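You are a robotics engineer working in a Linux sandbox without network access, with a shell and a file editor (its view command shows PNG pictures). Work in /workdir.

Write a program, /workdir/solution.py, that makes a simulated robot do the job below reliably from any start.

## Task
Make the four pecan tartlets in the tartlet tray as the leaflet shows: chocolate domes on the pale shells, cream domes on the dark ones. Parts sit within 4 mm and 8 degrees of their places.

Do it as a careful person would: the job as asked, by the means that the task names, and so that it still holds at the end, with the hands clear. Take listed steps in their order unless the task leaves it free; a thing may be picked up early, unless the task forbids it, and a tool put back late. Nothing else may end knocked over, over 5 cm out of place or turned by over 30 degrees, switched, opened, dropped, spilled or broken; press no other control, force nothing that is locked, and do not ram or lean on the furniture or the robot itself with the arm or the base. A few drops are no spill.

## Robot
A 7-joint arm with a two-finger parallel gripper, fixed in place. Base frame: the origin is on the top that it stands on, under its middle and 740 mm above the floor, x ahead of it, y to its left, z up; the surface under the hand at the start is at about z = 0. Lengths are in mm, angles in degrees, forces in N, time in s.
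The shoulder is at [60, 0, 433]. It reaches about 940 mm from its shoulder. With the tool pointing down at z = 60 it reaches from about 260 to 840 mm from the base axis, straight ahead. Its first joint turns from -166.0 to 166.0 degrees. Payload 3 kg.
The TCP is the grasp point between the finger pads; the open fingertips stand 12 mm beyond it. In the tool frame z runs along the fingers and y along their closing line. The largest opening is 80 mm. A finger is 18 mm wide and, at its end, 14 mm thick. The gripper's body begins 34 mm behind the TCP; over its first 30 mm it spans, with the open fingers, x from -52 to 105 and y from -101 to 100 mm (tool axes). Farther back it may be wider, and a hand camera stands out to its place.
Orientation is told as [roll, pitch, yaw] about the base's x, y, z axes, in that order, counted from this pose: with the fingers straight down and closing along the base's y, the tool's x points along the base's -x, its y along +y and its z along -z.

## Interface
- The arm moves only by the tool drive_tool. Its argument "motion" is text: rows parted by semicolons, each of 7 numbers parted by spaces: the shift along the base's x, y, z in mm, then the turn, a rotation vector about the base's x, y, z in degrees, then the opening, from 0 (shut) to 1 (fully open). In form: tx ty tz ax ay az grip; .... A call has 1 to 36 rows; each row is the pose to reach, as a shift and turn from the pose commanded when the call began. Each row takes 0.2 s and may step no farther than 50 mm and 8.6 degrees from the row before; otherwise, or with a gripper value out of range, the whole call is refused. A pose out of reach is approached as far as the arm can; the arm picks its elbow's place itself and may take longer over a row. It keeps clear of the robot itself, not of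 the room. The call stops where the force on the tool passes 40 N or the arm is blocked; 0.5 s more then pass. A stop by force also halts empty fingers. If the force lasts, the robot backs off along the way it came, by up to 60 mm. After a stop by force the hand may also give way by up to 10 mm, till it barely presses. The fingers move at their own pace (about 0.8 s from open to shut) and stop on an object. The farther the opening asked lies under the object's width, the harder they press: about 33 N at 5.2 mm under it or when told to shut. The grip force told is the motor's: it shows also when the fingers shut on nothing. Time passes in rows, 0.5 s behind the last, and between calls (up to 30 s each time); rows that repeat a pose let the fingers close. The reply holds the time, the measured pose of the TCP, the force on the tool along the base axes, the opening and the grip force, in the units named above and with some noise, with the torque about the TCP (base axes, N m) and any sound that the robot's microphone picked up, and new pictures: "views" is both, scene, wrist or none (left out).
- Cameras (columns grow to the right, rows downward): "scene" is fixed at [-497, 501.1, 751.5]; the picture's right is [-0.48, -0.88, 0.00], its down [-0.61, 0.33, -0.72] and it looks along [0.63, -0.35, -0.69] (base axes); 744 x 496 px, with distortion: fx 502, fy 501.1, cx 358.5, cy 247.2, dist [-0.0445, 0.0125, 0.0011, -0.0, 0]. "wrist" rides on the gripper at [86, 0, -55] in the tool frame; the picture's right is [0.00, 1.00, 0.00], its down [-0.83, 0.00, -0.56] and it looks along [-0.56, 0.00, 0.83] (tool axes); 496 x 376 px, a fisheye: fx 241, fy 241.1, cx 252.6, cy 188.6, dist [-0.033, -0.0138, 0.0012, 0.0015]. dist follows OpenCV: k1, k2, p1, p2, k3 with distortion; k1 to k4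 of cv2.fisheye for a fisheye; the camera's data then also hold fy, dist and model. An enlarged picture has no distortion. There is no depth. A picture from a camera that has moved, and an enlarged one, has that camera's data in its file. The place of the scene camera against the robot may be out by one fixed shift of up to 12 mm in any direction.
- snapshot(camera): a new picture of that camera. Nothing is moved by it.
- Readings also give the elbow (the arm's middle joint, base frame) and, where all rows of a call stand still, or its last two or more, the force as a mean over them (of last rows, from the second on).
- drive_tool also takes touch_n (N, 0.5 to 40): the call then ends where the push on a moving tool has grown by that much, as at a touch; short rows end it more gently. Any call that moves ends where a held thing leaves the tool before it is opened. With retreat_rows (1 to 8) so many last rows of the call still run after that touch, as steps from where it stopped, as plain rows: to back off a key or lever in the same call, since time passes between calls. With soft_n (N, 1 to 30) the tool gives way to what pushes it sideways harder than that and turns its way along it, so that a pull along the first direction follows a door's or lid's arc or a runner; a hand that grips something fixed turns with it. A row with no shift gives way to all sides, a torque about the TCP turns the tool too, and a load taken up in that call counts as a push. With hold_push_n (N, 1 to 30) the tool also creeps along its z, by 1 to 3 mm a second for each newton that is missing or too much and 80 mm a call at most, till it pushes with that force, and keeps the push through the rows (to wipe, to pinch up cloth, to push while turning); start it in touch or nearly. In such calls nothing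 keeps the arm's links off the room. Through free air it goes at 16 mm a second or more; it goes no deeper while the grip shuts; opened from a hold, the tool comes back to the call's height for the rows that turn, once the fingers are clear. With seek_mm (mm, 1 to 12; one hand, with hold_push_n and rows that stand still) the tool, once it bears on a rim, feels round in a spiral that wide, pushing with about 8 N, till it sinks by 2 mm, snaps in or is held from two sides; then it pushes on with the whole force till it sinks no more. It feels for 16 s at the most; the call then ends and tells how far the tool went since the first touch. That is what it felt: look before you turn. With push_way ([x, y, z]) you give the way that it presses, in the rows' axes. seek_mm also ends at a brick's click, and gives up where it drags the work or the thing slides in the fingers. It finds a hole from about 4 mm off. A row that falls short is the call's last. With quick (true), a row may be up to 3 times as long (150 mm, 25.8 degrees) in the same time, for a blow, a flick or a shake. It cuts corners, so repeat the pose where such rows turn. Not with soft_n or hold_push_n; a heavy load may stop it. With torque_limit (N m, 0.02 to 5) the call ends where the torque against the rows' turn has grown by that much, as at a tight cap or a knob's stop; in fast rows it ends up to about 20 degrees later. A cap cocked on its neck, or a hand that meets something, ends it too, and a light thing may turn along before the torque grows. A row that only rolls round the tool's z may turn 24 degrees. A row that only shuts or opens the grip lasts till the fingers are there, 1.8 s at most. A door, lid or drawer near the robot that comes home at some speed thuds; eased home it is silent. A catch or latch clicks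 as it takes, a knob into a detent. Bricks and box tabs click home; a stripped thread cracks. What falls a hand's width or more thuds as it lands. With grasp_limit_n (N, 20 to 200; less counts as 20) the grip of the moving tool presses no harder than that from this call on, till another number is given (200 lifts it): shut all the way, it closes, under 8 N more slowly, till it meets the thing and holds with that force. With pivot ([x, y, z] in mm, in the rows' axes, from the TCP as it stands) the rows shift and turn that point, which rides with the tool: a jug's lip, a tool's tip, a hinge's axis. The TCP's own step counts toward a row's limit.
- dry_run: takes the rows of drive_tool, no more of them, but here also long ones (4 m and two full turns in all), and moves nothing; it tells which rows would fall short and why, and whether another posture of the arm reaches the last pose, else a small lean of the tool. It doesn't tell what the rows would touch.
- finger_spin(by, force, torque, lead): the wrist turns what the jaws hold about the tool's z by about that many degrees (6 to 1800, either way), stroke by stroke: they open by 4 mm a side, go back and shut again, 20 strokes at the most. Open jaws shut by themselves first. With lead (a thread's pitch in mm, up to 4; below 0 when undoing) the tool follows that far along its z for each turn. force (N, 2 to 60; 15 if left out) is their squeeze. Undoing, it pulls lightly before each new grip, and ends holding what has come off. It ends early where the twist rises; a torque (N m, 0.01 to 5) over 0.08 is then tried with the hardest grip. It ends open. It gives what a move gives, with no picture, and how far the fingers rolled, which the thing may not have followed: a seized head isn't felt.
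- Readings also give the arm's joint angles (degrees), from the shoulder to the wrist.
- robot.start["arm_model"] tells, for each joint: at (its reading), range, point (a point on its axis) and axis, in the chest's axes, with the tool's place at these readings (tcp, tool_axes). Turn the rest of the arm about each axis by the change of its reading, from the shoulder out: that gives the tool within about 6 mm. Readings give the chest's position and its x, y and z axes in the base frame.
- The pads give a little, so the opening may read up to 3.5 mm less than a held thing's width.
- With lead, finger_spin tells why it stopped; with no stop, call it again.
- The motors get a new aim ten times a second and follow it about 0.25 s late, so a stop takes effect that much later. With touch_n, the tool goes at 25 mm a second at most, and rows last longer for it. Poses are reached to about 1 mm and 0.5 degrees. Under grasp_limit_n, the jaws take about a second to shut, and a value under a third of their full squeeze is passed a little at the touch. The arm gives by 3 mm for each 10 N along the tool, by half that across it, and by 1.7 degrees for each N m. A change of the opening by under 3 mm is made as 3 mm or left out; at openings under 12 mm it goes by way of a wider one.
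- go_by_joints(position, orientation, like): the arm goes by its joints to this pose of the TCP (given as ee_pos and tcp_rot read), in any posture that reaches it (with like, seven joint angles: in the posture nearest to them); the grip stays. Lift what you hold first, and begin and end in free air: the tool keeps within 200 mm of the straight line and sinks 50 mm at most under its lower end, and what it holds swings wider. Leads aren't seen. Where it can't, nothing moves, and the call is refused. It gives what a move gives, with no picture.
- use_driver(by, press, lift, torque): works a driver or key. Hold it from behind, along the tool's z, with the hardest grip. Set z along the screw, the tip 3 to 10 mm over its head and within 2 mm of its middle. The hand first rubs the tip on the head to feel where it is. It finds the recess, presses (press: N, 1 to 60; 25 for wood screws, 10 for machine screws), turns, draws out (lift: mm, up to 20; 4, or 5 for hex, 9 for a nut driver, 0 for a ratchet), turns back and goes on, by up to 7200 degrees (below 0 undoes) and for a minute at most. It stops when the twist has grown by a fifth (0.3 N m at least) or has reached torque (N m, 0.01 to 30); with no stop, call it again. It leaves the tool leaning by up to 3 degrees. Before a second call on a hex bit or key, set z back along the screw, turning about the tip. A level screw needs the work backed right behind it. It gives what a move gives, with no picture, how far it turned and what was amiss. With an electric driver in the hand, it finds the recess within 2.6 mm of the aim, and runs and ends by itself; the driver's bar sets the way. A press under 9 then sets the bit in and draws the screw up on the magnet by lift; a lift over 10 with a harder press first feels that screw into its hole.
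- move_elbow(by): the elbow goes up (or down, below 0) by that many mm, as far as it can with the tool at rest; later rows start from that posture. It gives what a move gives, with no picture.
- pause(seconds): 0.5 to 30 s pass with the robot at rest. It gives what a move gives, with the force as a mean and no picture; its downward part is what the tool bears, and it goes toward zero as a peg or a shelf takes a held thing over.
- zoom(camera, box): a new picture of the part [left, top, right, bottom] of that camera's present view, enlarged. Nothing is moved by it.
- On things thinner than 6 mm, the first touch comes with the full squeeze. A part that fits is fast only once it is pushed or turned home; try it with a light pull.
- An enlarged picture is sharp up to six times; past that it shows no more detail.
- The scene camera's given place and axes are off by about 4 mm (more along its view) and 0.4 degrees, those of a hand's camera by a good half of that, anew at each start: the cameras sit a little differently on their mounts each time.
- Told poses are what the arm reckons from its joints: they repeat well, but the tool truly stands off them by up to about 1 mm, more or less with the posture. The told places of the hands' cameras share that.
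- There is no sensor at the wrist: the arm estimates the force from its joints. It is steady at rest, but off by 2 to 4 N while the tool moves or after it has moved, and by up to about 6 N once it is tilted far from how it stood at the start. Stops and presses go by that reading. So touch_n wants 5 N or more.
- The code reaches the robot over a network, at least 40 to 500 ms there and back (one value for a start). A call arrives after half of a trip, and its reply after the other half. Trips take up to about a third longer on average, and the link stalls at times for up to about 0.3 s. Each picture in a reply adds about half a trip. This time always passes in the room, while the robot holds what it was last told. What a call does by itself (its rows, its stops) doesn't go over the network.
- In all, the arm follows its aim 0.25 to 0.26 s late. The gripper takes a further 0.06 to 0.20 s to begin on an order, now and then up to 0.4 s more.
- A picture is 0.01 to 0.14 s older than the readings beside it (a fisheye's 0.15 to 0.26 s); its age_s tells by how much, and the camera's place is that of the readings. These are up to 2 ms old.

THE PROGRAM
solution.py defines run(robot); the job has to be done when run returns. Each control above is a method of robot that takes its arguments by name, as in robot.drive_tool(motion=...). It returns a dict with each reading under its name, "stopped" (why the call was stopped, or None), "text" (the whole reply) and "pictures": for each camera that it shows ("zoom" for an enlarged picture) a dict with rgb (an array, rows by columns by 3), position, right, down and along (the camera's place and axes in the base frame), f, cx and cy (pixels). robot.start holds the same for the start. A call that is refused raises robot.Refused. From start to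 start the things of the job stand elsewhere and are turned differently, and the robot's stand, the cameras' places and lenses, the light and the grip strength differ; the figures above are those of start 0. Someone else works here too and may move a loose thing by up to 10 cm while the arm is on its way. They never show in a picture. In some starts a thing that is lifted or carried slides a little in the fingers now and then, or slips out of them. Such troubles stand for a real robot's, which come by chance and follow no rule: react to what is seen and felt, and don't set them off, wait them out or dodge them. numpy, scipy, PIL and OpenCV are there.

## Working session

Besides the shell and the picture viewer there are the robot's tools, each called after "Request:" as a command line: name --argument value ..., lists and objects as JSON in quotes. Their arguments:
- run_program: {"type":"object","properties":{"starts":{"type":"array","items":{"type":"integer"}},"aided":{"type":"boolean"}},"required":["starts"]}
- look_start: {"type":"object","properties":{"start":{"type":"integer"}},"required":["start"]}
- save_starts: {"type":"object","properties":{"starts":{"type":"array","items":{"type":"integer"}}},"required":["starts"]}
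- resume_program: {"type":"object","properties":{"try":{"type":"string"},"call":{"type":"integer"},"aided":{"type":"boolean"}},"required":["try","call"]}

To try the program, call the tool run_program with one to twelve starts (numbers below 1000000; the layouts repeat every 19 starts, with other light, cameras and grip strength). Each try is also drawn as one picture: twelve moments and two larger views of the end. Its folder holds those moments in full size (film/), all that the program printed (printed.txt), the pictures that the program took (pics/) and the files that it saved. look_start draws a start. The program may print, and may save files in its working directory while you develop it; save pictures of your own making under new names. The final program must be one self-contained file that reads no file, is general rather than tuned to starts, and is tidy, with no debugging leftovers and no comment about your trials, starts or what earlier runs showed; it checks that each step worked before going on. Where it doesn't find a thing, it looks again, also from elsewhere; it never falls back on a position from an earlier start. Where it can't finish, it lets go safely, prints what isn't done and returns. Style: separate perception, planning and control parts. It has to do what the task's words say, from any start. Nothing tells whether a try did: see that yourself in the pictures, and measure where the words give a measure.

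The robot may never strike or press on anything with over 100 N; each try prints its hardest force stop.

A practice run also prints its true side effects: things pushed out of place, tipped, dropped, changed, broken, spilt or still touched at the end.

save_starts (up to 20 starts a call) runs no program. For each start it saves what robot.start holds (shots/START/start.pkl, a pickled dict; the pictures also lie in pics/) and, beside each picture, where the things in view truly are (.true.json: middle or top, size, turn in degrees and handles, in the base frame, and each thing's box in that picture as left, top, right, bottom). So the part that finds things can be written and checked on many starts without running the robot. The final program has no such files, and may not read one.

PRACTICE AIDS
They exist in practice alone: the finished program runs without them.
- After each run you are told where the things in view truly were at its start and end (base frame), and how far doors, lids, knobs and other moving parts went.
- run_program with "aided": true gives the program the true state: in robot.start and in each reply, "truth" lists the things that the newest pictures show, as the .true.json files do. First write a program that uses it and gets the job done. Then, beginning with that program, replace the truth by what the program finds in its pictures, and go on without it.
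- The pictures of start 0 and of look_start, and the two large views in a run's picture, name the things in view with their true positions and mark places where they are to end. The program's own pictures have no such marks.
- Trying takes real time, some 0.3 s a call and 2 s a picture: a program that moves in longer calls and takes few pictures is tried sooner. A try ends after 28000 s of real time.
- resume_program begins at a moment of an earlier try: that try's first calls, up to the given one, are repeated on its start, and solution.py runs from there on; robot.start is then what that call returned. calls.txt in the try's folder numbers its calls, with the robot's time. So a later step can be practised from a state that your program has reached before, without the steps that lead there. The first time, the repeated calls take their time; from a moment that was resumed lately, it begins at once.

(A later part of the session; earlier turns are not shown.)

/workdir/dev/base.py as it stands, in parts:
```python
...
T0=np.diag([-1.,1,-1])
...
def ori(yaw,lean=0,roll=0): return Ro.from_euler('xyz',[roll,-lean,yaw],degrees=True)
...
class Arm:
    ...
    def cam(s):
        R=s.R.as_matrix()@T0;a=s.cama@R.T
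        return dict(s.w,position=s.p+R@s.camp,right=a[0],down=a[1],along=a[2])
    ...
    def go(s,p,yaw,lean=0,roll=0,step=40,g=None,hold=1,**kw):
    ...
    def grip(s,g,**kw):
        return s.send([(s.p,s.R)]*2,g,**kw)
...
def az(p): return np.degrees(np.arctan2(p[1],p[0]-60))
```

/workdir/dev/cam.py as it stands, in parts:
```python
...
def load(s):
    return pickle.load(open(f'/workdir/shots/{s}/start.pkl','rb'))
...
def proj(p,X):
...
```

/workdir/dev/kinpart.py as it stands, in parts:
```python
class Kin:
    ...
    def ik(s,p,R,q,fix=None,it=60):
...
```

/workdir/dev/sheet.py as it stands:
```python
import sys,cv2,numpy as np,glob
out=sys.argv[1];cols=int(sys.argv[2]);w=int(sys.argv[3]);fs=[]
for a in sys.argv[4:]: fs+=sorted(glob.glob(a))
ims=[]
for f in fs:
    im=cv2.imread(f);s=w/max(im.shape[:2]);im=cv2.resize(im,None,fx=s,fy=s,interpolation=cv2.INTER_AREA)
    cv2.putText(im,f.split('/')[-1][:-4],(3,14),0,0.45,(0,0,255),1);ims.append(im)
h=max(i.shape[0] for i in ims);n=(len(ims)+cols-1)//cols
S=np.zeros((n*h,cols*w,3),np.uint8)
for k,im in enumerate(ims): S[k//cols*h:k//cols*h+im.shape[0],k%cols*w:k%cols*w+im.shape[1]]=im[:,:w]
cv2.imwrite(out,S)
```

Request:
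run_program --starts '[2]' --aided true

```text
start 2: the program ran to its end; ended at 237 s after 155 calls; force stops 0; side effects: none; picture: runs/008_start2/film.png
truly, at the start (base frame, mm): tartlet tray middle [313.0, 131.0, 8.0], turned -97.0 degrees; plain tartlet shell middle [66.0, 544.0, 10.0], turned 4.0 degrees; pecan filling disc middle [536.0, 348.0, 8.0], turned 168.0 degrees; chocolate dome middle [398.0, -109.0, 9.0], turned 109.0 degrees; pecan half middle [215.0, -58.0, 19.0], turned -86.0 degrees; cocoa tartlet shell middle [50.0, 327.0, 10.0], turned -41.0 degrees; pecan filling disc middle [180.0, 661.0, 8.0], turned -155.0 degrees; bourbon cream dome middle [337.0, -21.0, 15.0], turned 21.0 degrees; pecan half middle [215.0, -133.0, 19.0], turned -94.0 degrees; cocoa tartlet shell middle [213.0, 288.0, 16.0], turned 0.0 degrees; pecan filling disc middle [424.0, 603.0, 8.0], turned 33.0 degrees; bourbon cream dome middle [180.0, -382.0, 9.0], turned -52.0 degrees; pecan half middle [215.0, -207.0, 19.0], turned -86.0 degrees; plain tartlet shell middle [322.0, 424.0, 16.0], turned 124.0 degrees; pecan filling disc middle [223.0, 382.0, 14.0], turned -89.0 degrees; chocolate dome middle [328.0, -289.0, 15.0], turned 133.0 degrees
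truly, at the end (base frame, mm): tartlet tray middle [313.0, 131.0, 8.0], turned -97.0 degrees; plain tartlet shell middle [105.0, 617.0, 10.0], turned 4.0 degrees; pecan filling disc middle [536.0, 348.0, 8.0], turned 168.0 degrees; chocolate dome middle [398.0, -109.0, 9.0], turned 108.0 degrees; cocoa tartlet shell middle [50.0, 327.0, 10.0], turned -41.0 degrees; pecan filling disc middle [180.0, 660.0, 8.0], turned -155.0 degrees; bourbon cream dome middle [337.0, -21.0, 15.0], turned 21.0 degrees; pecan half middle [215.0, -133.0, 19.0], turned -94.0 degrees; cocoa tartlet shell middle [213.0, 288.0, 16.0], turned 0.0 degrees; pecan filling disc middle [424.0, 603.0, 8.0], turned 33.0 degrees; pecan half middle [215.0, -207.0, 19.0], turned -86.0 degrees; plain tartlet shell middle [322.0, 424.0, 16.0], turned 124.0 degrees; pecan filling disc middle [224.0, 382.0, 14.0], turned -89.0 degrees; chocolate dome middle [328.0, -289.0, 15.0], turned 133.0 degrees; pecan half middle [215.0, -282.0, 19.0], turned -94.0 degrees; garnish board middle [260.0, -170.0, 7.0], turned -90.0 degrees
F 3.1 None
   wait z 37.7 asked 47 w 45.9 F 3.1 None
   down z 23.8 asked 47 w 45.9 F 3.7 None
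   grip z 23.7 asked 46 w 46.6 F 2.2 None
   wait z 23.7 asked 46 w 46.6 F 1.7 None
   lift z 38.2 asked 46 w 46.6 F 1.9 None
   wait z 38.2 asked 46 w 46.6 F 2.4 None
   down z 24.3 asked 46 w 46.6 F 2.4 None
(180, 661)
off [180. 661.  55.] [182.  660.3  54.7] clock: 129.2 | ee_pos: [182.0, 660.3, 54.7] | tcp_rot: [0.0, -0.1, 79.7] | wrist_force: [1.0, 0.5, -0.8] | ft_torque: [-0.17, 0.1, -0.2] | gripper_width: 59.6 | grip_force: 0.0 | joint angles: [78.1, 55.9, 1.5, 91.7, -2.3, 32.3, 1.1] | elbow: [120.9, 302.0, 541.9] | joints allow a turn about the tool's z of: [140.0, -240.0] | chest position: [0.0, -0.1, 433.2] | chest axes: [[1.0, 0.0, 0.0], [0.0, 1.0, 0.0], [0.0, 0.0, 1.0]]
   grip z 22.8 asked 45 w 45.5 F 3.2 None
   wait z 22.8 asked 45 w 45.5 F 3.5 None
   lift z 38.3 asked 45 w 45.5 F 3.2 None
   wait z 38.1 asked 45 w 45.5 F 2.8 None
   down z 23.7 asked 45 w 45.5 F 2.5 None
(424, 603)
   grip z 23.0 asked 44 w 45.1 F 5.2 None
   wait z 23.0 asked 44 w 45.1 F 5.1 None
   lift z 37.7 asked 44 w 45.1 F 5.3 None
   wait z 37.6 asked 44 w 45.1 F 5.7 None
   down z 24.0 asked 44 w 45.1 F 5.4 None
(223, 382)
   grip z 29.0 asked 43 w 45.1 F 5.6 None
   wait z 29.0 asked 43 w 45.1 F 5.8 None
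   lift z 43.7 asked 43 w 45.1 F 5.8 None
   wait z 43.7 asked 43 w 45.1 F 6.4 None
   down z 29.8 asked 43 w 45.1 F 5.9 None
(398, -109)
   grip z 15.9 asked 42 w 42.2 F 0.0 None
   wait z 15.9 asked 42 w 42.2 F 0.0 None
   lift z 31.0 asked 42 w 42.2 F 0.0 None
   wait z 31.0 asked 42 w 42.2 F 0.2 None
   down z 16.2 asked 42 w 42.2 F 0.2 None
   grip z 16.2 asked 41 w 40.7 F 6.6 None
   wait z 16.2 asked 41 w 40.7 F 6.9 None
   lift z 31.3 asked 41 w 40.7 F 6.6 None
   wait z 31.0 asked 41 w 40.7 F 6.9 None
   down z 17.1 asked 41 w 40.7 F 6.8 None
   grip z 17.1 asked 40 w 41.1 F 3.9 None
   wait z 17.1 asked 40 w 41.1 F 3.5 None
   lift z 30.7 asked 40 w 41.1 F 4.0 None
   wait z 30.7 asked 40 w 41.1 F 3.9 None
   down z 16.5 asked 40 w 41.1 F 3.9 None
   grip z 16.6 asked 39 w 40.7 F 5.6 None
   wait z 16.6 asked 39 w 40.7 F 5.3 None
   lift z 30.5 asked 39 w 40.7 F 5.5 None
   wait z 30.5 asked 39 w 40.7 F 5.3 None
   down z 17.2 asked 39 w 40.7 F 5.9 None
   grip z 17.0 asked 38 w 40.3 F 8.3 None
   wait z 17.0 asked 38 w 40.3 F 8.7 None
   lift z 30.4 asked 38 w 40.3 F 8.3 None
   wait z 30.4 asked 38 w 40.3 F 8.4 None
   down z 17.3 asked 38 w 40.3 F 8.2 None
```

```bash
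cd /workdir && cut -c1-200 runs/008*/printed.txt; python3 dev/sheet.py view/a.png 6 280 'runs/008*/pics/*zoom.png'
```

```text
(66, 544)
   grip z 25.2 asked 57 w 57.0 F 0.1 None
   wait z 25.2 asked 57 w 57.0 F 0.0 None
   lift z 39.9 asked 57 w 57.0 F 0.1 None
   wait z 39.9 asked 57 w 57.0 F 0.1 None
   down z 25.8 asked 57 w 57.0 F 0.1 None
   grip z 25.7 asked 56 w 55.9 F 0.1 None
   wait z 25.7 asked 56 w 55.9 F 0.1 None
   lift z 39.7 asked 56 w 55.9 F 0.0 None
   wait z 39.7 asked 56 w 55.9 F 0.1 None
   down z 25.7 asked 56 w 55.9 F 0.0 None
   grip z 25.6 asked 55 w 55.1 F 0.0 None
   wait z 25.6 asked 55 w 55.1 F 0.0 None
   lift z 40.0 asked 55 w 55.1 F 0.1 None
   wait z 40.0 asked 55 w 55.1 F 0.1 None
   down z 25.5 asked 55 w 55.1 F 0.1 None
(50, 327)
   grip z 24.3 asked 54 w 55.5 F 4.4 None
   wait z 24.3 asked 54 w 55.5 F 4.4 None
   lift z 40.0 asked 54 w 55.5 F 5.2 None
   wait z 40.0 asked 54 w 55.5 F 4.5 None
   down z 26.2 asked 54 w 55.5 F 4.6 None
(213, 288)
   grip z 30.9 asked 53 w 55.1 F 5.7 None
   wait z 30.9 asked 53 w 55.1 F 5.0 None
   lift z 45.9 asked 53 w 55.1 F 5.8 None
   wait z 45.8 asked 53 w 55.1 F 4.7 None
   down z 31.4 asked 53 w 55.1 F 5.2 None
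(322, 424)
   grip z 31.1 asked 52 w 54.4 F 7.6 None
   wait z 31.1 asked 52 w 54.4 F 8.0 None
   lift z 46.2 asked 52 w 54.4 F 7.9 None
   wait z 46.0 asked 52 w 54.4 F 7.8 None
   down z 31.4 asked 52 w 54.4 F 7.5 None
(536, 348)
off [536. 348.  55.] [534.3 348.8  54.1] clock: 91.5 | ee_pos: [534.3, 348.8, 54.1] | tcp_rot: [-0.1, 0.0, 36.2] | wrist_force: [0.2, -0.1, 0.0] | ft_torque: [0.01, 0.11, 0.03] | gripper_width: 60.7 |
   grip z 22.9 asked 48 w 48.5 F 0.1 None
   wait z 22.9 asked 48 w 48.5 F 0.1 None
   lift z 37.9 asked 48 w 48.5 F 0.0 None
   wait z 37.9 asked 48 w 48.5 F 0.0 None
   down z 23.5 asked 48 w 48.5 F 0.1 None
   grip z 23.6 asked 47 w 45.9 F 3.6 None
   wait z 23.6 asked 47 w 45.9 F 3.7 None
   lift z 37.7 asked 47 w 45.9 F 3.1 None
   wait z 37.7 asked 47 w 45.9 F 3.1 None
   down z 23.8 asked 47 w 45.9 F 3.7 None
   grip z 23.7 asked 46 w 46.6 F 2.2 None
   wait z 23.7 asked 46 w 46.6 F 1.7 None
   lift z 38.2 asked 46 w 46.6 F 1.9 None
   wait z 38.2 asked 46 w 46.6 F 2.4 None
   down z 24.3 asked 46 w 46.6 F 2.4 None
(180, 661)
off [180. 661.  55.] [182.  660.3  54.7] clock: 129.2 | ee_pos: [182.0, 660.3, 54.7] | tcp_rot: [0.0, -0.1, 79.7] | wrist_force: [1.0, 0.5, -0.8] | ft_torque: [-0.17, 0.1, -0.2] | gripper_width: 59.6 
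   grip z 22.8 asked 45 w 45.5 F 3.2 None
   wait z 22.8 asked 45 w 45.5 F 3.5 None
   lift z 38.3 asked 45 w 45.5 F 3.2 None
   wait z 38.1 asked 45 w 45.5 F 2.8 None
   down z 23.7 asked 45 w 45.5 F 2.5 None
(424, 603)
   grip z 23.0 asked 44 w 45.1 F 5.2 None
   wait z 23.0 asked 44 w 45.1 F 5.1 None
   lift z 37.7 asked 44 w 45.1 F 5.3 None
   wait z 37.6 asked 44 w 45.1 F 5.7 None
   down z 24.0 asked 44 w 45.1 F 5.4 None
(223, 382)
   grip z 29.0 asked 43 w 45.1 F 5.6 None
   wait z 29.0 asked 43 w 45.1 F 5.8 None
   lift z 43.7 asked 43 w 45.1 F 5.8 None
   wait z 43.7 asked 43 w 45.1 F 6.4 None
   down z 29.8 asked 43 w 45.1 F 5.9 None
(398, -109)
   grip z 15.9 asked 42 w 42.2 F 0.0 None
   wait z 15.9 asked 42 w 42.2 F 0.0 None
   lift z 31.0 asked 42 w 42.2 F 0.0 None
   wait z 31.0 asked 42 w 42.2 F 0.2 None
   down z 16.2 asked 42 w 42.2 F 0.2 None
   grip z 16.2 asked 41 w 40.7 F 6.6 None
   wait z 16.2 asked 41 w 40.7 F 6.9 None
   lift z 31.3 asked 41 w 40.7 F 6.6 None
   wait z 31.0 asked 41 w 40.7 F 6.9 None
   down z 17.1 asked 41 w 40.7 F 6.8 None
   grip z 17.1 asked 40 w 41.1 F 3.9 None
   wait z 17.1 asked 40 w 41.1 F 3.5 None
   lift z 30.7 asked 40 w 41.1 F 4.0 None
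   wait z 30.7 asked 40 w 41.1 F 3.9 None
   down z 16.5 asked 40 w 41.1 F 3.9 None
   grip z 16.6 asked 39 w 40.7 F 5.6 None
   wait z 16.6 asked 39 w 40.7 F 5.3 None
   lift z 30.5 asked 39 w 40.7 F 5.5 None
   wait z 30.5 asked 39 w 40.7 F 5.3 None
   down z 17.2 asked 39 w 40.7 F 5.9 None
   grip z 17.0 asked 38 w 40.3 F 8.3 None
   wait z 17.0 asked 38 w 40.3 F 8.7 None
   lift z 30.4 asked 38 w 40.3 F 8.3 None
   wait z 30.4 asked 38 w 40.3 F 8.4 None
   down z 17.3 asked 38 w 40.3 F 8.2 None
```

View /workdir/view/a.png

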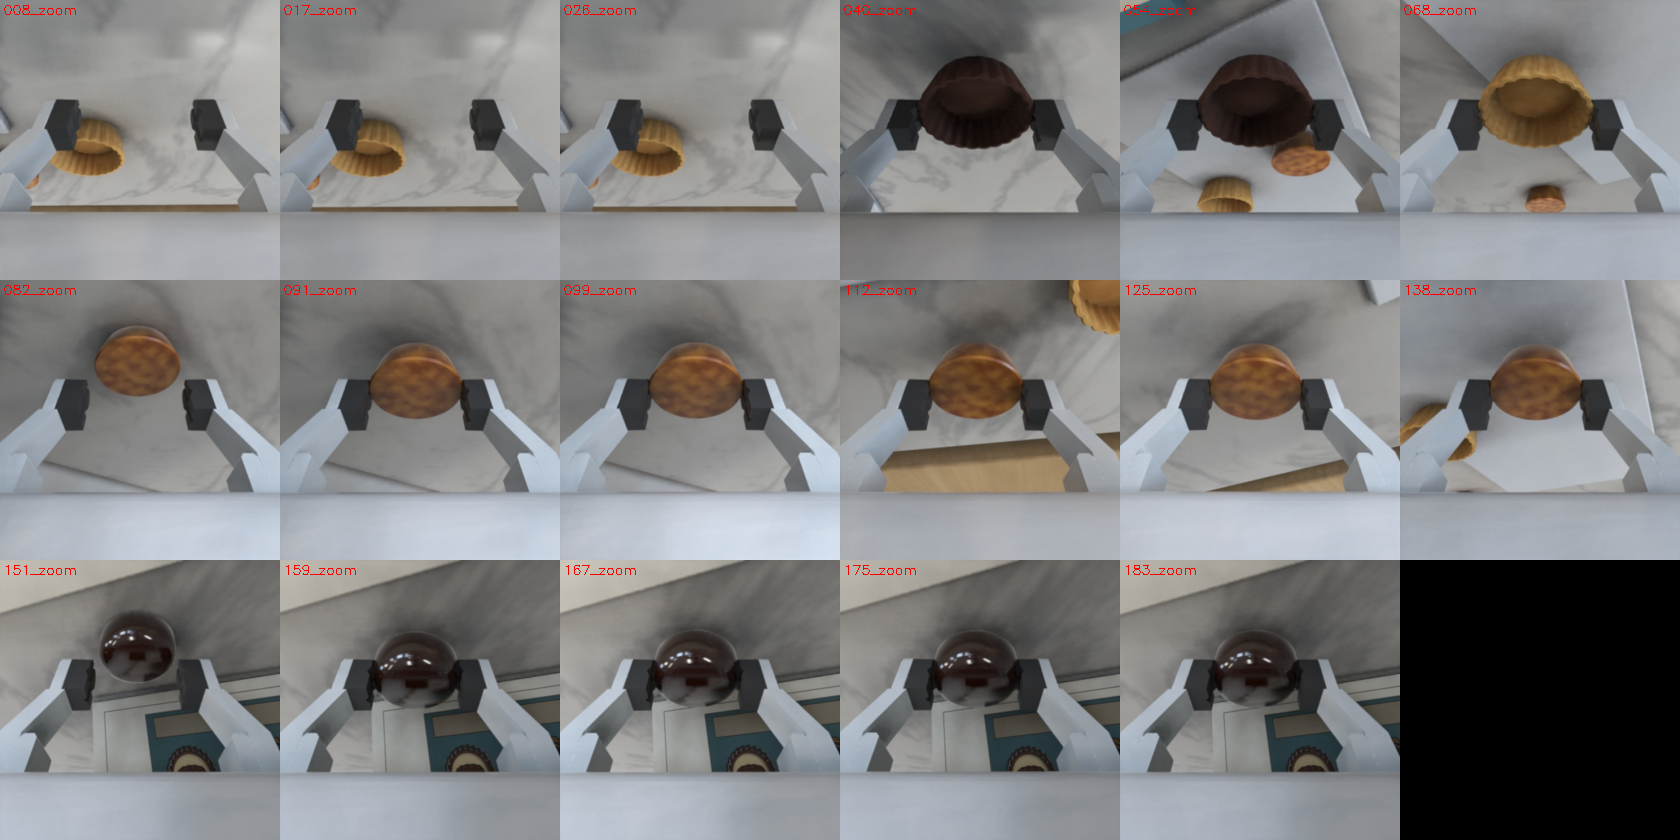

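```bash
cd /workdir && cat dev/base.py dev/kinpart.py > solution.py; cat >> solution.py <<'E'
def run(robot):
    A=Arm(robot);K=Kin(robot.start);log=[]
    A.go([A.p[0],A.p[1],400],0)
    azs=[-100,-58,-16,26,68,110]
    if az(A.p)>0: azs=azs[::-1]
    for a in azs:
        p=np.array([60+380*np.cos(np.radians(a)),380*np.sin(np.radians(a)),400])
        q,e=K.ik(p,ori(a,-22).as_matrix()@T0,np.array([[a,0,0,130,0,70,0]]),fix=4)
        A.last=robot.go_by_joints(position=p.tolist(),orientation=[0,22,a],like=q[0].tolist())
        r=robot.snapshot(camera='wrist')
        log.append(dict(pose=A.last,reply=r))
        print(a,A.last['joint angles'],A.last['stopped'])
    pickle.dump(log,open('survey.pkl','wb'))
E
```

```text
(no output)
```

Request:
run_program --starts '[0,5,9,13]' --aided true

```text
start 0: the program ran to its end; ended at 20 s after 13 calls; force stops 0; side effects: none; picture: runs/009_start0/film.png
truly, at the start (base frame, mm): tartlet tray middle [256.0, 146.0, 8.0], turned -51.0 degrees; plain tartlet shell middle [-115.0, 433.0, 16.0], turned 69.0 degrees; pecan filling disc middle [60.0, 332.0, 14.0], turned 178.0 degrees; chocolate dome middle [381.0, -283.0, 9.0], turned -136.0 degrees; pecan half middle [319.0, -69.0, 19.0], turned -39.0 degrees; cocoa tartlet shell middle [153.0, 541.0, 10.0], turned 39.0 degrees; pecan filling disc middle [-6.0, 405.0, 14.0], turned 42.0 degrees; bourbon cream dome middle [496.0, 90.0, 9.0], turned -2.0 degrees; pecan half middle [374.0, -120.0, 19.0], turned -47.0 degrees; cocoa tartlet shell middle [227.0, 342.0, 10.0], turned 117.0 degrees; pecan filling disc middle [-169.0, 260.0, 8.0], turned 96.0 degrees; bourbon cream dome middle [608.0, -165.0, 15.0], turned 64.0 degrees; pecan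 half middle [429.0, -171.0, 19.0], turned -39.0 degrees; plain tartlet shell middle [89.0, 479.0, 10.0], turned 74.0 degrees; pecan filling disc middle [11.0, 256.0, 14.0], turned 111.0 degrees; chocolate dome middle [449.0, -37.0, 15.0], turned -144.0 degrees
truly, at the end (base frame, mm): tartlet tray middle [256.0, 146.0, 8.0], turned -51.0 degrees; plain tartlet shell middle [-115.0, 433.0, 16.0], turned 69.0 degrees; pecan filling disc middle [60.0, 332.0, 14.0], turned 178.0 degrees; chocolate dome middle [381.0, -283.0, 9.0], turned -136.0 degrees; pecan half middle [319.0, -69.0, 19.0], turned -39.0 degrees; cocoa tartlet shell middle [153.0, 541.0, 10.0], turned 39.0 degrees; pecan filling disc middle [-6.0, 405.0, 14.0], turned 42.0 degrees; bourbon cream dome middle [496.0, 90.0, 9.0], turned -2.0 degrees; pecan half middle [374.0, -120.0, 19.0], turned -47.0 degrees; cocoa tartlet shell middle [227.0, 342.0, 10.0], turned 117.0 degrees; pecan filling disc middle [-169.0, 260.0, 8.0], turned 96.0 degrees; bourbon cream dome middle [608.0, -165.0, 15.0], turned 64.0 degrees; pecan half middle [429.0, -171.0, 19.0], turned -39.0 degrees; plain tartlet shell middle [89.0, 479.0, 10.0], turned 74.0 degrees; pecan filling disc middle [11.0, 256.0, 14.0], turned 111.0 degrees; chocolate dome middle [449.0, -37.0, 15.0], turned -144.0 degrees
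110 [105.4, -13.6, 4.4, 135.7, 0.8, 79.6, -0.9] None
68 [66.8, -13.6, 1.2, 135.7, 0.1, 79.6, 0.0] None
26 [26.8, -13.5, -0.8, 135.6, -0.1, 79.7, 0.2] None
-16 [-15.1, -13.4, -1.0, 135.5, 0.0, 80.0, 0.0] None
-58 [-57.7, -13.4, -0.3, 135.6, -0.1, 79.7, -0.1] None
-100 [-98.2, -13.6, -1.9, 135.8, -0.3, 79.6, 0.3] None

start 5: the program ran to its end; ended at 15 s after 13 calls; force stops 0; side effects: none; picture: runs/009_start5/film.png
truly, at the start (base frame, mm): tartlet tray middle [239.0, 131.0, 8.0], turned -88.0 degrees; plain tartlet shell middle [465.0, 597.0, 10.0], turned -45.0 degrees; pecan filling disc middle [106.0, 615.0, 12.0], turned 122.0 degrees; chocolate dome middle [231.0, -413.0, 9.0], turned -59.0 degrees; pecan half middle [215.0, -58.0, 19.0], turned -86.0 degrees; cocoa tartlet shell middle [272.0, 314.0, 16.0], turned -108.0 degrees; pecan filling disc middle [240.0, 495.0, 14.0], turned -136.0 degrees; bourbon cream dome middle [322.0, -73.0, 15.0], turned -36.0 degrees; pecan half middle [215.0, -133.0, 19.0], turned -94.0 degrees; pecan filling disc middle [198.0, 622.0, 12.0], turned -7.0 degrees; bourbon cream dome middle [348.0, -144.0, 15.0], turned 85.0 degrees; pecan half middle [215.0, -207.0, 19.0], turned -86.0 degrees; plain tartlet shell middle [259.0, 414.0, 16.0], turned -95.0 degrees; chocolate dome middle [462.0, -216.0, 9.0], turned -76.0 degrees; pecan half middle [215.0, -282.0, 19.0], turned -94.0 degrees; leaflet middle [510.0, 263.0, 133.0], turned -76.0 degrees
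truly, at the end (base frame, mm): tartlet tray middle [239.0, 131.0, 8.0], turned -88.0 degrees; pecan filling disc middle [106.0, 615.0, 12.0], turned 122.0 degrees; chocolate dome middle [231.0, -413.0, 9.0], turned -59.0 degrees; pecan half middle [215.0, -58.0, 19.0], turned -86.0 degrees; cocoa tartlet shell middle [272.0, 314.0, 16.0], turned -108.0 degrees; pecan filling disc middle [240.0, 495.0, 14.0], turned -136.0 degrees; bourbon cream dome middle [322.0, -73.0, 15.0], turned -36.0 degrees; pecan half middle [215.0, -133.0, 19.0], turned -94.0 degrees; pecan filling disc middle [198.0, 622.0, 12.0], turned -7.0 degrees; bourbon cream dome middle [348.0, -144.0, 15.0], turned 85.0 degrees; pecan half middle [215.0, -207.0, 19.0], turned -86.0 degrees; plain tartlet shell middle [259.0, 414.0, 16.0], turned -95.0 degrees; chocolate dome middle [462.0, -216.0, 9.0], turned -76.0 degrees; pecan half middle [215.0, -282.0, 19.0], turned -94.0 degrees
110 [106.3, -13.5, 3.5, 135.7, 0.7, 79.8, -0.7] None
68 [66.3, -13.3, 1.5, 135.5, 0.4, 79.9, -0.4] None
26 [27.1, -13.5, -1.2, 135.7, -0.1, 79.6, 0.0] None
-16 [-15.2, -13.4, -0.8, 135.6, -0.1, 79.8, 0.1] None
-58 [-57.8, -13.4, -0.2, 135.6, 0.0, 79.9, 0.1] None
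-100 [-98.4, -13.3, -1.6, 135.5, -0.4, 80.0, 0.3] None

start 9: the program ran to its end; ended at 16 s after 13 calls; force stops 0; side effects: none; picture: runs/009_start9/film.png
truly, at the start (base frame, mm): tartlet tray middle [245.0, 176.0, 8.0], turned -90.0 degrees; plain tartlet shell middle [34.0, 534.0, 10.0], turned 112.0 degrees; pecan filling disc middle [105.0, 693.0, 8.0], turned 16.0 degrees; chocolate dome middle [366.0, -86.0, 13.0], turned 6.0 degrees; pecan half middle [215.0, -8.0, 19.0], turned -86.0 degrees; cocoa tartlet shell middle [134.0, 425.0, 10.0], turned -1.0 degrees; pecan filling disc middle [372.0, 564.0, 11.0], turned 24.0 degrees; bourbon cream dome middle [276.0, 12.0, 15.0], turned 153.0 degrees; pecan half middle [215.0, -83.0, 19.0], turned -94.0 degrees; cocoa tartlet shell middle [228.0, 433.0, 16.0], turned -86.0 degrees; pecan filling disc middle [258.0, 331.0, 14.0], turned -24.0 degrees; bourbon cream dome middle [344.0, -239.0, 15.0], turned 176.0 degrees; plain tartlet shell middle [402.0, 342.0, 10.0], turned 175.0 degrees; pecan filling disc middle [380.0, 418.0, 8.0], turned 80.0 degrees; chocolate dome middle [267.0, -389.0, 9.0], turned 4.0 degrees; leaflet middle [557.0, 274.0, 133.0], turned -89.0 degrees
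truly, at the end (base frame, mm): tartlet tray middle [245.0, 176.0, 8.0], turned -90.0 degrees; plain tartlet shell middle [34.0, 534.0, 10.0], turned 112.0 degrees; pecan filling disc middle [105.0, 693.0, 8.0], turned 16.0 degrees; chocolate dome middle [366.0, -86.0, 13.0], turned 6.0 degrees; pecan half middle [215.0, -8.0, 19.0], turned -86.0 degrees; cocoa tartlet shell middle [134.0, 425.0, 10.0], turned -1.0 degrees; pecan filling disc middle [372.0, 564.0, 11.0], turned 24.0 degrees; bourbon cream dome middle [276.0, 12.0, 15.0], turned 153.0 degrees; pecan half middle [215.0, -83.0, 19.0], turned -94.0 degrees; cocoa tartlet shell middle [228.0, 433.0, 16.0], turned -86.0 degrees; pecan filling disc middle [258.0, 331.0, 14.0], turned -24.0 degrees; bourbon cream dome middle [344.0, -239.0, 15.0], turned 176.0 degrees; pecan half middle [215.0, -157.0, 19.0], turned -86.0 degrees; plain tartlet shell middle [402.0, 342.0, 10.0], turned 175.0 degrees; pecan filling disc middle [380.0, 418.0, 8.0], turned 80.0 degrees; chocolate dome middle [267.0, -389.0, 9.0], turned 4.0 degrees
110 [106.0, -13.6, 3.8, 135.7, 0.7, 79.8, -0.6] None
68 [68.0, -13.4, -0.1, 135.6, 0.0, 79.9, 0.0] None
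26 [27.2, -13.3, -1.3, 135.5, -0.2, 80.0, 0.3] None
-16 [-15.7, -13.3, -0.3, 135.5, 0.0, 79.9, 0.2] None
-58 [-57.3, -13.3, -0.6, 135.5, -0.2, 79.9, 0.3] None
-100 [-98.4, -13.3, -1.5, 135.4, -0.2, 80.0, 0.3] None

start 13: the program ran to its end; ended at 19 s after 13 calls; force stops 0; side effects: none; picture: runs/009_start13/film.png
truly, at the start (base frame, mm): tartlet tray middle [347.0, -21.0, 8.0], turned -140.0 degrees; plain tartlet shell middle [588.0, 358.0, 15.0], turned -35.0 degrees; pecan filling disc middle [718.0, 371.0, 8.0], turned -28.0 degrees; chocolate dome middle [126.0, -397.0, 12.0], turned -48.0 degrees; pecan half middle [182.0, -122.0, 19.0], turned -131.0 degrees; cocoa tartlet shell middle [534.0, 239.0, 16.0], turned -118.0 degrees; pecan filling disc middle [481.0, 69.0, 14.0], turned -81.0 degrees; bourbon cream dome middle [284.0, -165.0, 15.0], turned 90.0 degrees; pecan half middle [129.0, -175.0, 19.0], turned -139.0 degrees; cocoa tartlet shell middle [412.0, 164.0, 16.0], turned 37.0 degrees; pecan filling disc middle [588.0, 29.0, 8.0], turned 165.0 degrees; bourbon cream dome middle [290.0, -277.0, 9.0], turned 99.0 degrees; plain tartlet shell middle [708.0, 99.0, 10.0], turned 47.0 degrees; pecan filling disc middle [658.0, 237.0, 14.0], turned 133.0 degrees; chocolate dome middle [36.0, -466.0, 9.0], turned -155.0 degrees; leaflet middle [508.0, -265.0, 133.0], turned -134.0 degrees
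truly, at the end (base frame, mm): tartlet tray middle [347.0, -21.0, 8.0], turned -140.0 degrees; plain tartlet shell middle [588.0, 358.0, 15.0], turned -35.0 degrees; pecan filling disc middle [718.0, 371.0, 8.0], turned -28.0 degrees; chocolate dome middle [126.0, -397.0, 12.0], turned -48.0 degrees; pecan half middle [182.0, -122.0, 19.0], turned -131.0 degrees; cocoa tartlet shell middle [534.0, 239.0, 16.0], turned -118.0 degrees; pecan filling disc middle [481.0, 69.0, 14.0], turned -81.0 degrees; bourbon cream dome middle [284.0, -165.0, 15.0], turned 90.0 degrees; pecan half middle [129.0, -175.0, 19.0], turned -139.0 degrees; cocoa tartlet shell middle [412.0, 164.0, 16.0], turned 37.0 degrees; pecan filling disc middle [588.0, 29.0, 8.0], turned 165.0 degrees; bourbon cream dome middle [290.0, -277.0, 9.0], turned 99.0 degrees; plain tartlet shell middle [708.0, 99.0, 10.0], turned 47.0 degrees; pecan filling disc middle [658.0, 237.0, 14.0], turned 133.0 degrees; chocolate dome middle [36.0, -466.0, 9.0], turned -155.0 degrees; pecan half middle [23.0, -281.0, 19.0], turned -139.0 degrees
-100 [-98.3, -13.6, -1.8, 135.7, -0.1, 79.7, 0.3] None
-58 [-58.3, -13.3, 0.4, 135.4, 0.0, 80.0, 0.1] None
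-16 [-17.4, -13.4, 1.5, 135.5, 0.0, 80.0, 0.0] None
26 [25.9, -13.4, 0.2, 135.5, 0.0, 79.9, 0.1] None
68 [65.4, -13.3, 2.8, 135.5, 0.2, 80.0, -0.3] None
110 [106.6, -13.6, 3.2, 135.8, 0.7, 79.6, -0.5] None
```

```bash
cd /workdir; ls runs runs/009*; python3 dev/sheet.py view/a.png 3 496 'runs/009*/pics/0[01][1-9]_wrist.png' 'runs/009*/pics/010_wrist.png' 'runs/010*/pics/0[01][1-9]_wrist.png' 'runs/010*/pics/010_wrist.png'
```

```text
runs:
002_start1
003_start10
004_start6
005_start1
006_start6
007_start2
008_start2
009_start0
009_start13
009_start5
009_start9

runs/009_start0:
calls.txt
film
film.png
pics
printed.txt
solution.py
survey.pkl

runs/009_start13:
calls.txt
film
film.png
pics
printed.txt
solution.py
survey.pkl

runs/009_start5:
calls.txt
film
film.png
pics
printed.txt
solution.py
survey.pkl

runs/009_start9:
calls.txt
film
film.png
pics
printed.txt
solution.py
survey.pkl
```

View /workdir/view/a.png

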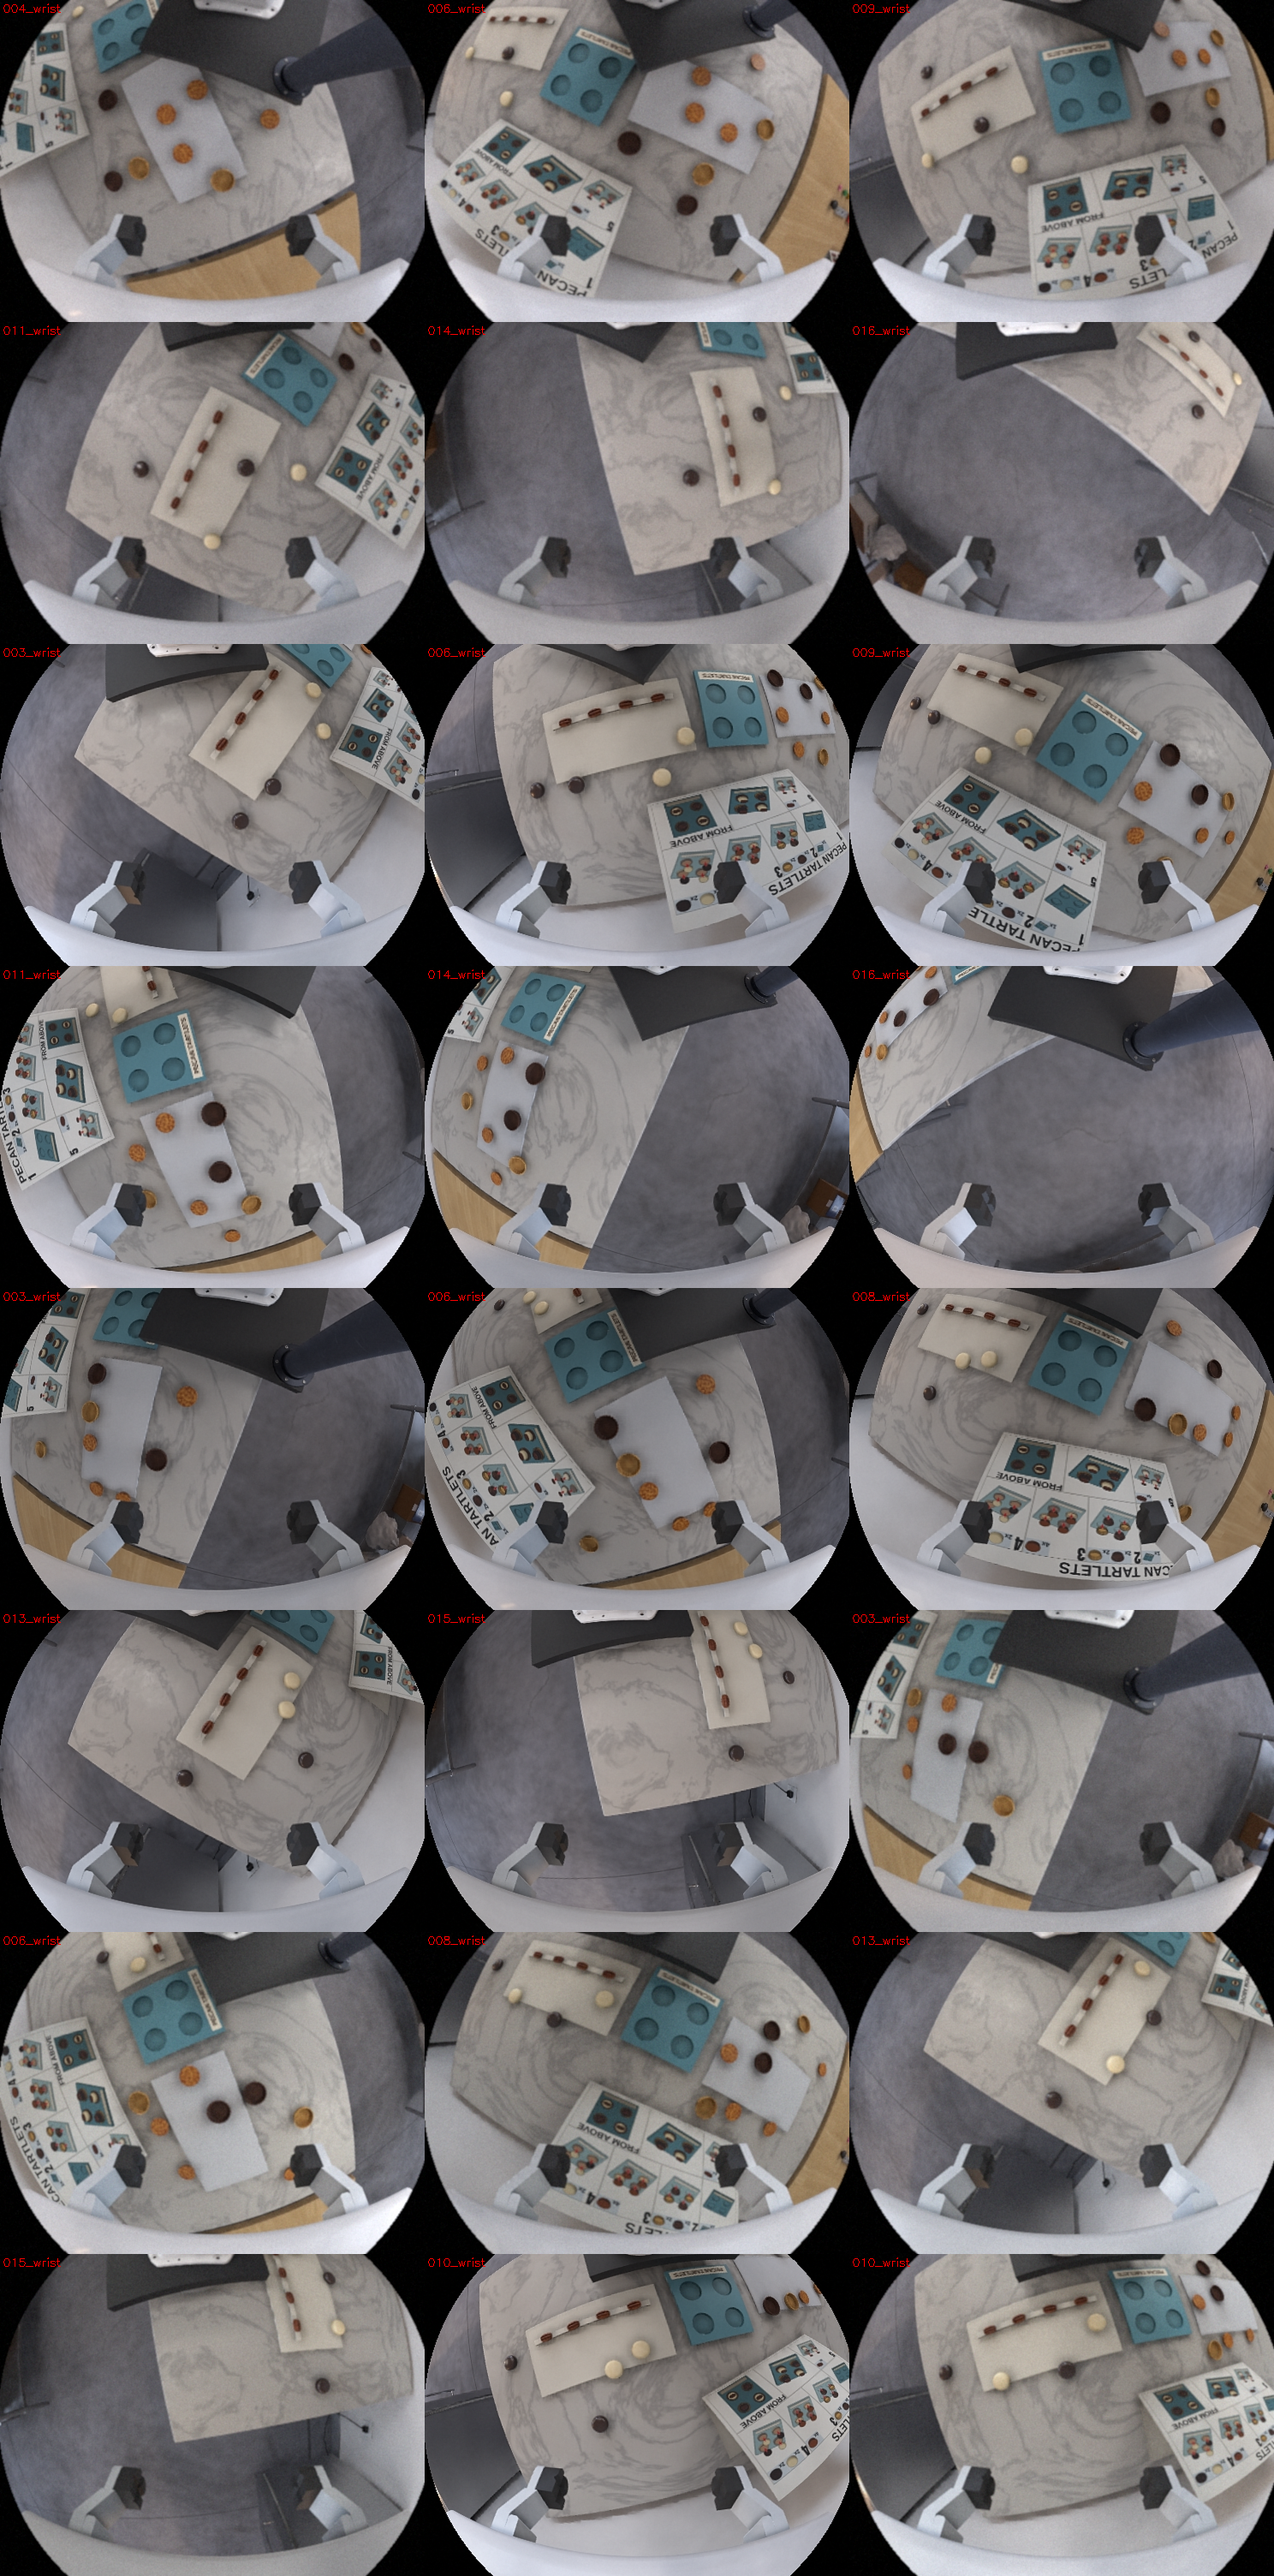

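```bash
cd /workdir && cat > dev/t.py <<'E'
import sys;sys.path.insert(0,'dev')
from cam import *
def sample(p,X):
    u=proj(p,X.reshape(-1,3)).astype(np.float32).reshape(*X.shape[:2],2)
    return cv2.remap(p['rgb'][:,:,::-1].copy(),u[...,0],u[...,1],cv2.INTER_CUBIC)
L=[e['reply']['pictures']['wrist'] for e in pickle.load(open('runs/009_start5/survey.pkl','rb'))]
# plate
g=np.mgrid[-300:300,-300:300].astype(float)
ims=[]
for k in (0,2,5):
    X=np.stack([g[1],-g[0],np.full_like(g[0],100)],-1);im=sample(L[k],X)
    im=np.clip(im*1.5,0,255).astype(np.uint8)
    cv2.rectangle(im,(300-200,300-215),(300+145,300+130),(0,255,0),1);cv2.circle(im,(300-160,300-175),30,(0,255,0),1);cv2.circle(im,(360,300),65,(0,255,0),1)
    ims.append(im[40:500,40:540])
out=[]
for s,c,yaw,k in [(5,(510,263),-76,2),(9,(557,274),-89,2),(13,(508,-265),-134,2)]:
    p=[e['reply']['pictures']['wrist'] for e in pickle.load(open(f'runs/009_start{s}/survey.pkl','rb'))][k]
    g=np.mgrid[330:-30:-1,-250:250].astype(float)
    a=np.radians(yaw);ex=np.array([np.cos(a),np.sin(a),0]);ey=np.array([-np.sin(a),np.cos(a),0]);t=np.radians(27)
    X=np.array([*c,0])-96.5*ey+g[1][...,None]*ex+g[0][...,None]*(np.sin(t)*ey+[0,0,np.cos(t)])
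    im=sample(p,X);cv2.rectangle(im,(40,33),(460,330),(0,0,255),1);out.append(im)
cv2.imwrite('view/a.png',np.vstack([np.hstack(ims),np.hstack(out)]))
E
python3 dev/t.py
```

```text
(no output)
```

View /workdir/view/a.png

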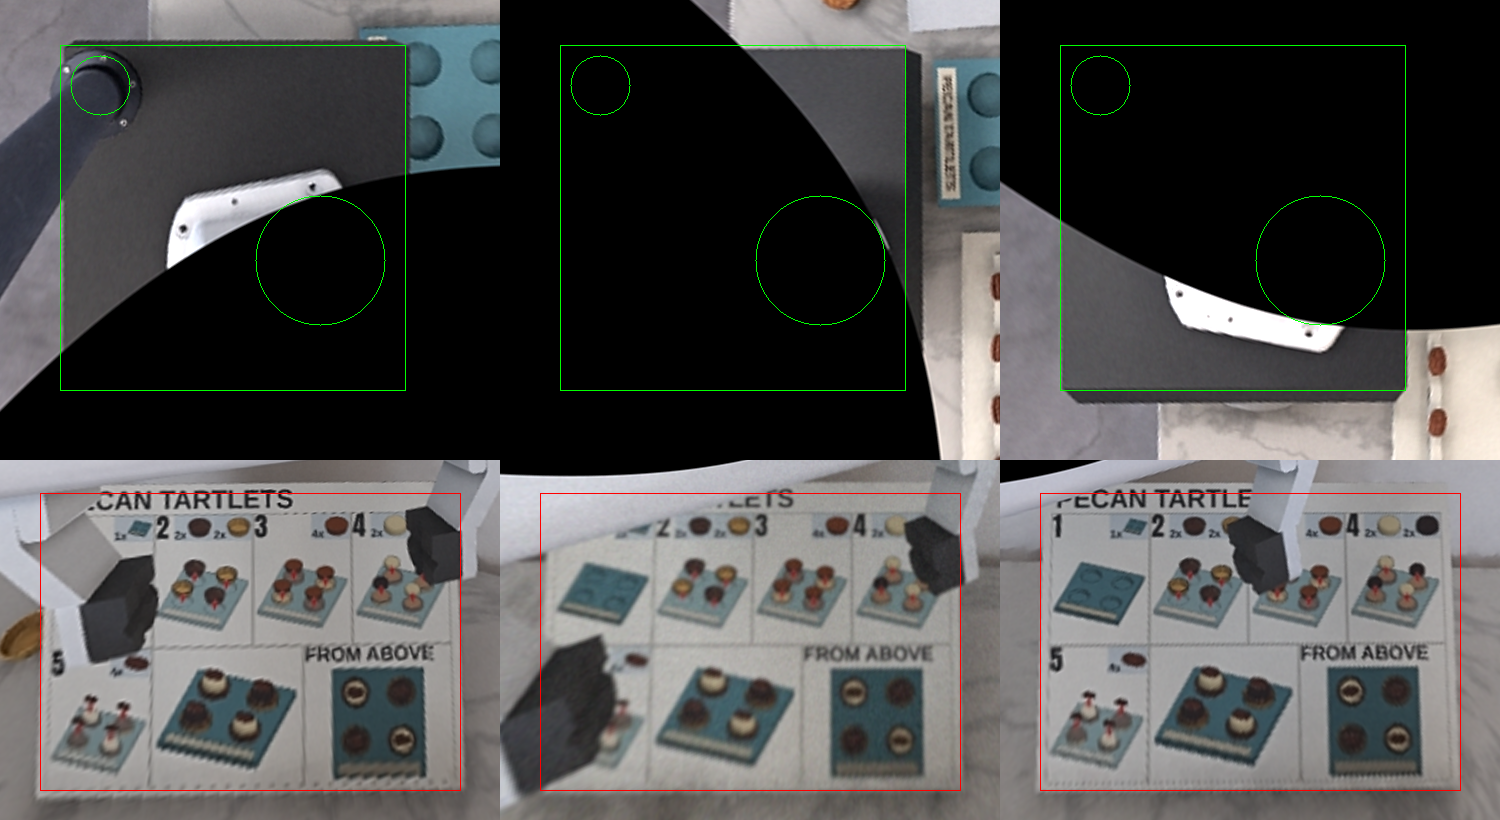

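```bash
cd /workdir
cat > dev/t.py <<'E'
import sys,glob;sys.path.insert(0,'dev')
from cam import *
import collections
D=collections.defaultdict(list)
for f in sorted(glob.glob('runs/009*/survey.pkl')):
    for e in pickle.load(open(f,'rb')):
        p=e['reply']['pictures']['wrist'];L=np.log(p['rgb'].astype(np.float32)+8)
        F=np.stack([L.mean(2),L[...,0]-L[...,2],L[...,1]-(L[...,0]+L[...,2])/2],-1)
        for t in e['reply']['truth']:
            if 'box' not in t: continue
            c=np.array(t['centre']);u=proj(p,c)[0]
            if not(60<u[0]<440 and 25<u[1]<235): continue
            g=np.mgrid[-7:8:2,-7:8:2].reshape(2,-1).T
            def S(P):
                u=np.clip(proj(p,P).round().astype(int),0,[495,375]);return np.median(F[u[:,1],u[:,0]],0)
            a=np.linspace(0,6.28,40)
            i=S(c+np.c_[g,np.full(len(g),4)]);o=S(c+np.c_[50*np.cos(a),50*np.sin(a),0*a])
            D[t['name']].append(np.r_[i,o,i-o])
np.set_printoptions(precision=2,suppress=True,linewidth=200)
for k,v in D.items():
    v=np.array(v);print(k,len(v));print('  min',v.min(0));print('  med',np.median(v,0));print('  max',v.max(0))
E
python3 dev/t.py
```

```text
(no output)
```

```bash
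cd /workdir && sed -i "s/if 'box' not in t: continue/if 'leaf' in t['name']: continue/" dev/t.py && python3 dev/t.py
```

```text
tartlet tray 16
  min [ 4.44 -0.44  0.1   4.26 -0.44  0.1   0.04 -0.02 -0.  ]
  med [ 4.66 -0.41  0.12  4.56 -0.4   0.12  0.12 -0.   -0.  ]
  max [ 4.82 -0.34  0.14  4.75 -0.33  0.14  0.19  0.    0.01]
plain tartlet shell 17
  min [ 4.32  0.77  0.08  4.69 -0.01 -0.02 -0.69  0.7   0.1 ]
  med [ 4.51  0.79  0.09  4.88  0.06 -0.01 -0.39  0.75  0.1 ]
  max [ 4.69  0.86  0.11  5.21  0.09  0.   -0.27  0.84  0.12]
pecan filling disc 36
  min [ 4.29  0.39 -0.04  4.77 -0.04 -0.02 -0.64  0.35 -0.03]
  med [ 4.51  0.94  0.05  5.    0.01 -0.01 -0.48  0.92  0.06]
  max [ 4.95  1.06  0.09  5.18  0.08  0.   -0.13  1.09  0.1 ]
cocoa tartlet shell 28
  min [ 3.52  0.37 -0.12  4.73 -0.05 -0.02 -1.35  0.33 -0.11]
  med [ 3.77  0.45 -0.1   5.01  0.02 -0.01 -1.22  0.43 -0.09]
  max [ 3.97  0.48 -0.08  5.2   0.08  0.   -1.02  0.5  -0.07]
bourbon cream dome 29
  min [ 4.96  0.26  0.03  4.62  0.06 -0.01  0.04  0.17  0.04]
  med [5.12 0.28 0.04 4.95 0.09 0.   0.17 0.2  0.04]
  max [5.29 0.31 0.06 5.22 0.12 0.01 0.42 0.23 0.05]
chocolate dome 30
  min [ 3.92  0.13 -0.1   4.92  0.05 -0.02 -1.18  0.05 -0.1 ]
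  med [ 4.07  0.22 -0.08  5.04  0.08 -0.01 -0.96  0.15 -0.07]
  max [ 4.33  0.32 -0.05  5.23  0.1   0.01 -0.76  0.23 -0.04]
pecan half 44
  min [ 3.81  0.43 -0.14  4.8   0.1  -0.   -1.13  0.32 -0.15]
  med [ 4.03  0.73 -0.12  5.07  0.11  0.   -1.    0.62 -0.13]
  max [ 4.68  0.88 -0.08  5.31  0.14  0.02 -0.64  0.75 -0.08]
garnish board 1
  min [ 5.06  0.11  0.    5.06  0.11  0.    0.   -0.    0.  ]
  med [ 5.06  0.11  0.    5.06  0.11  0.    0.   -0.    0.  ]
  max [ 5.06  0.11  0.    5.06  0.11  0.    0.   -0.    0.  ]
```

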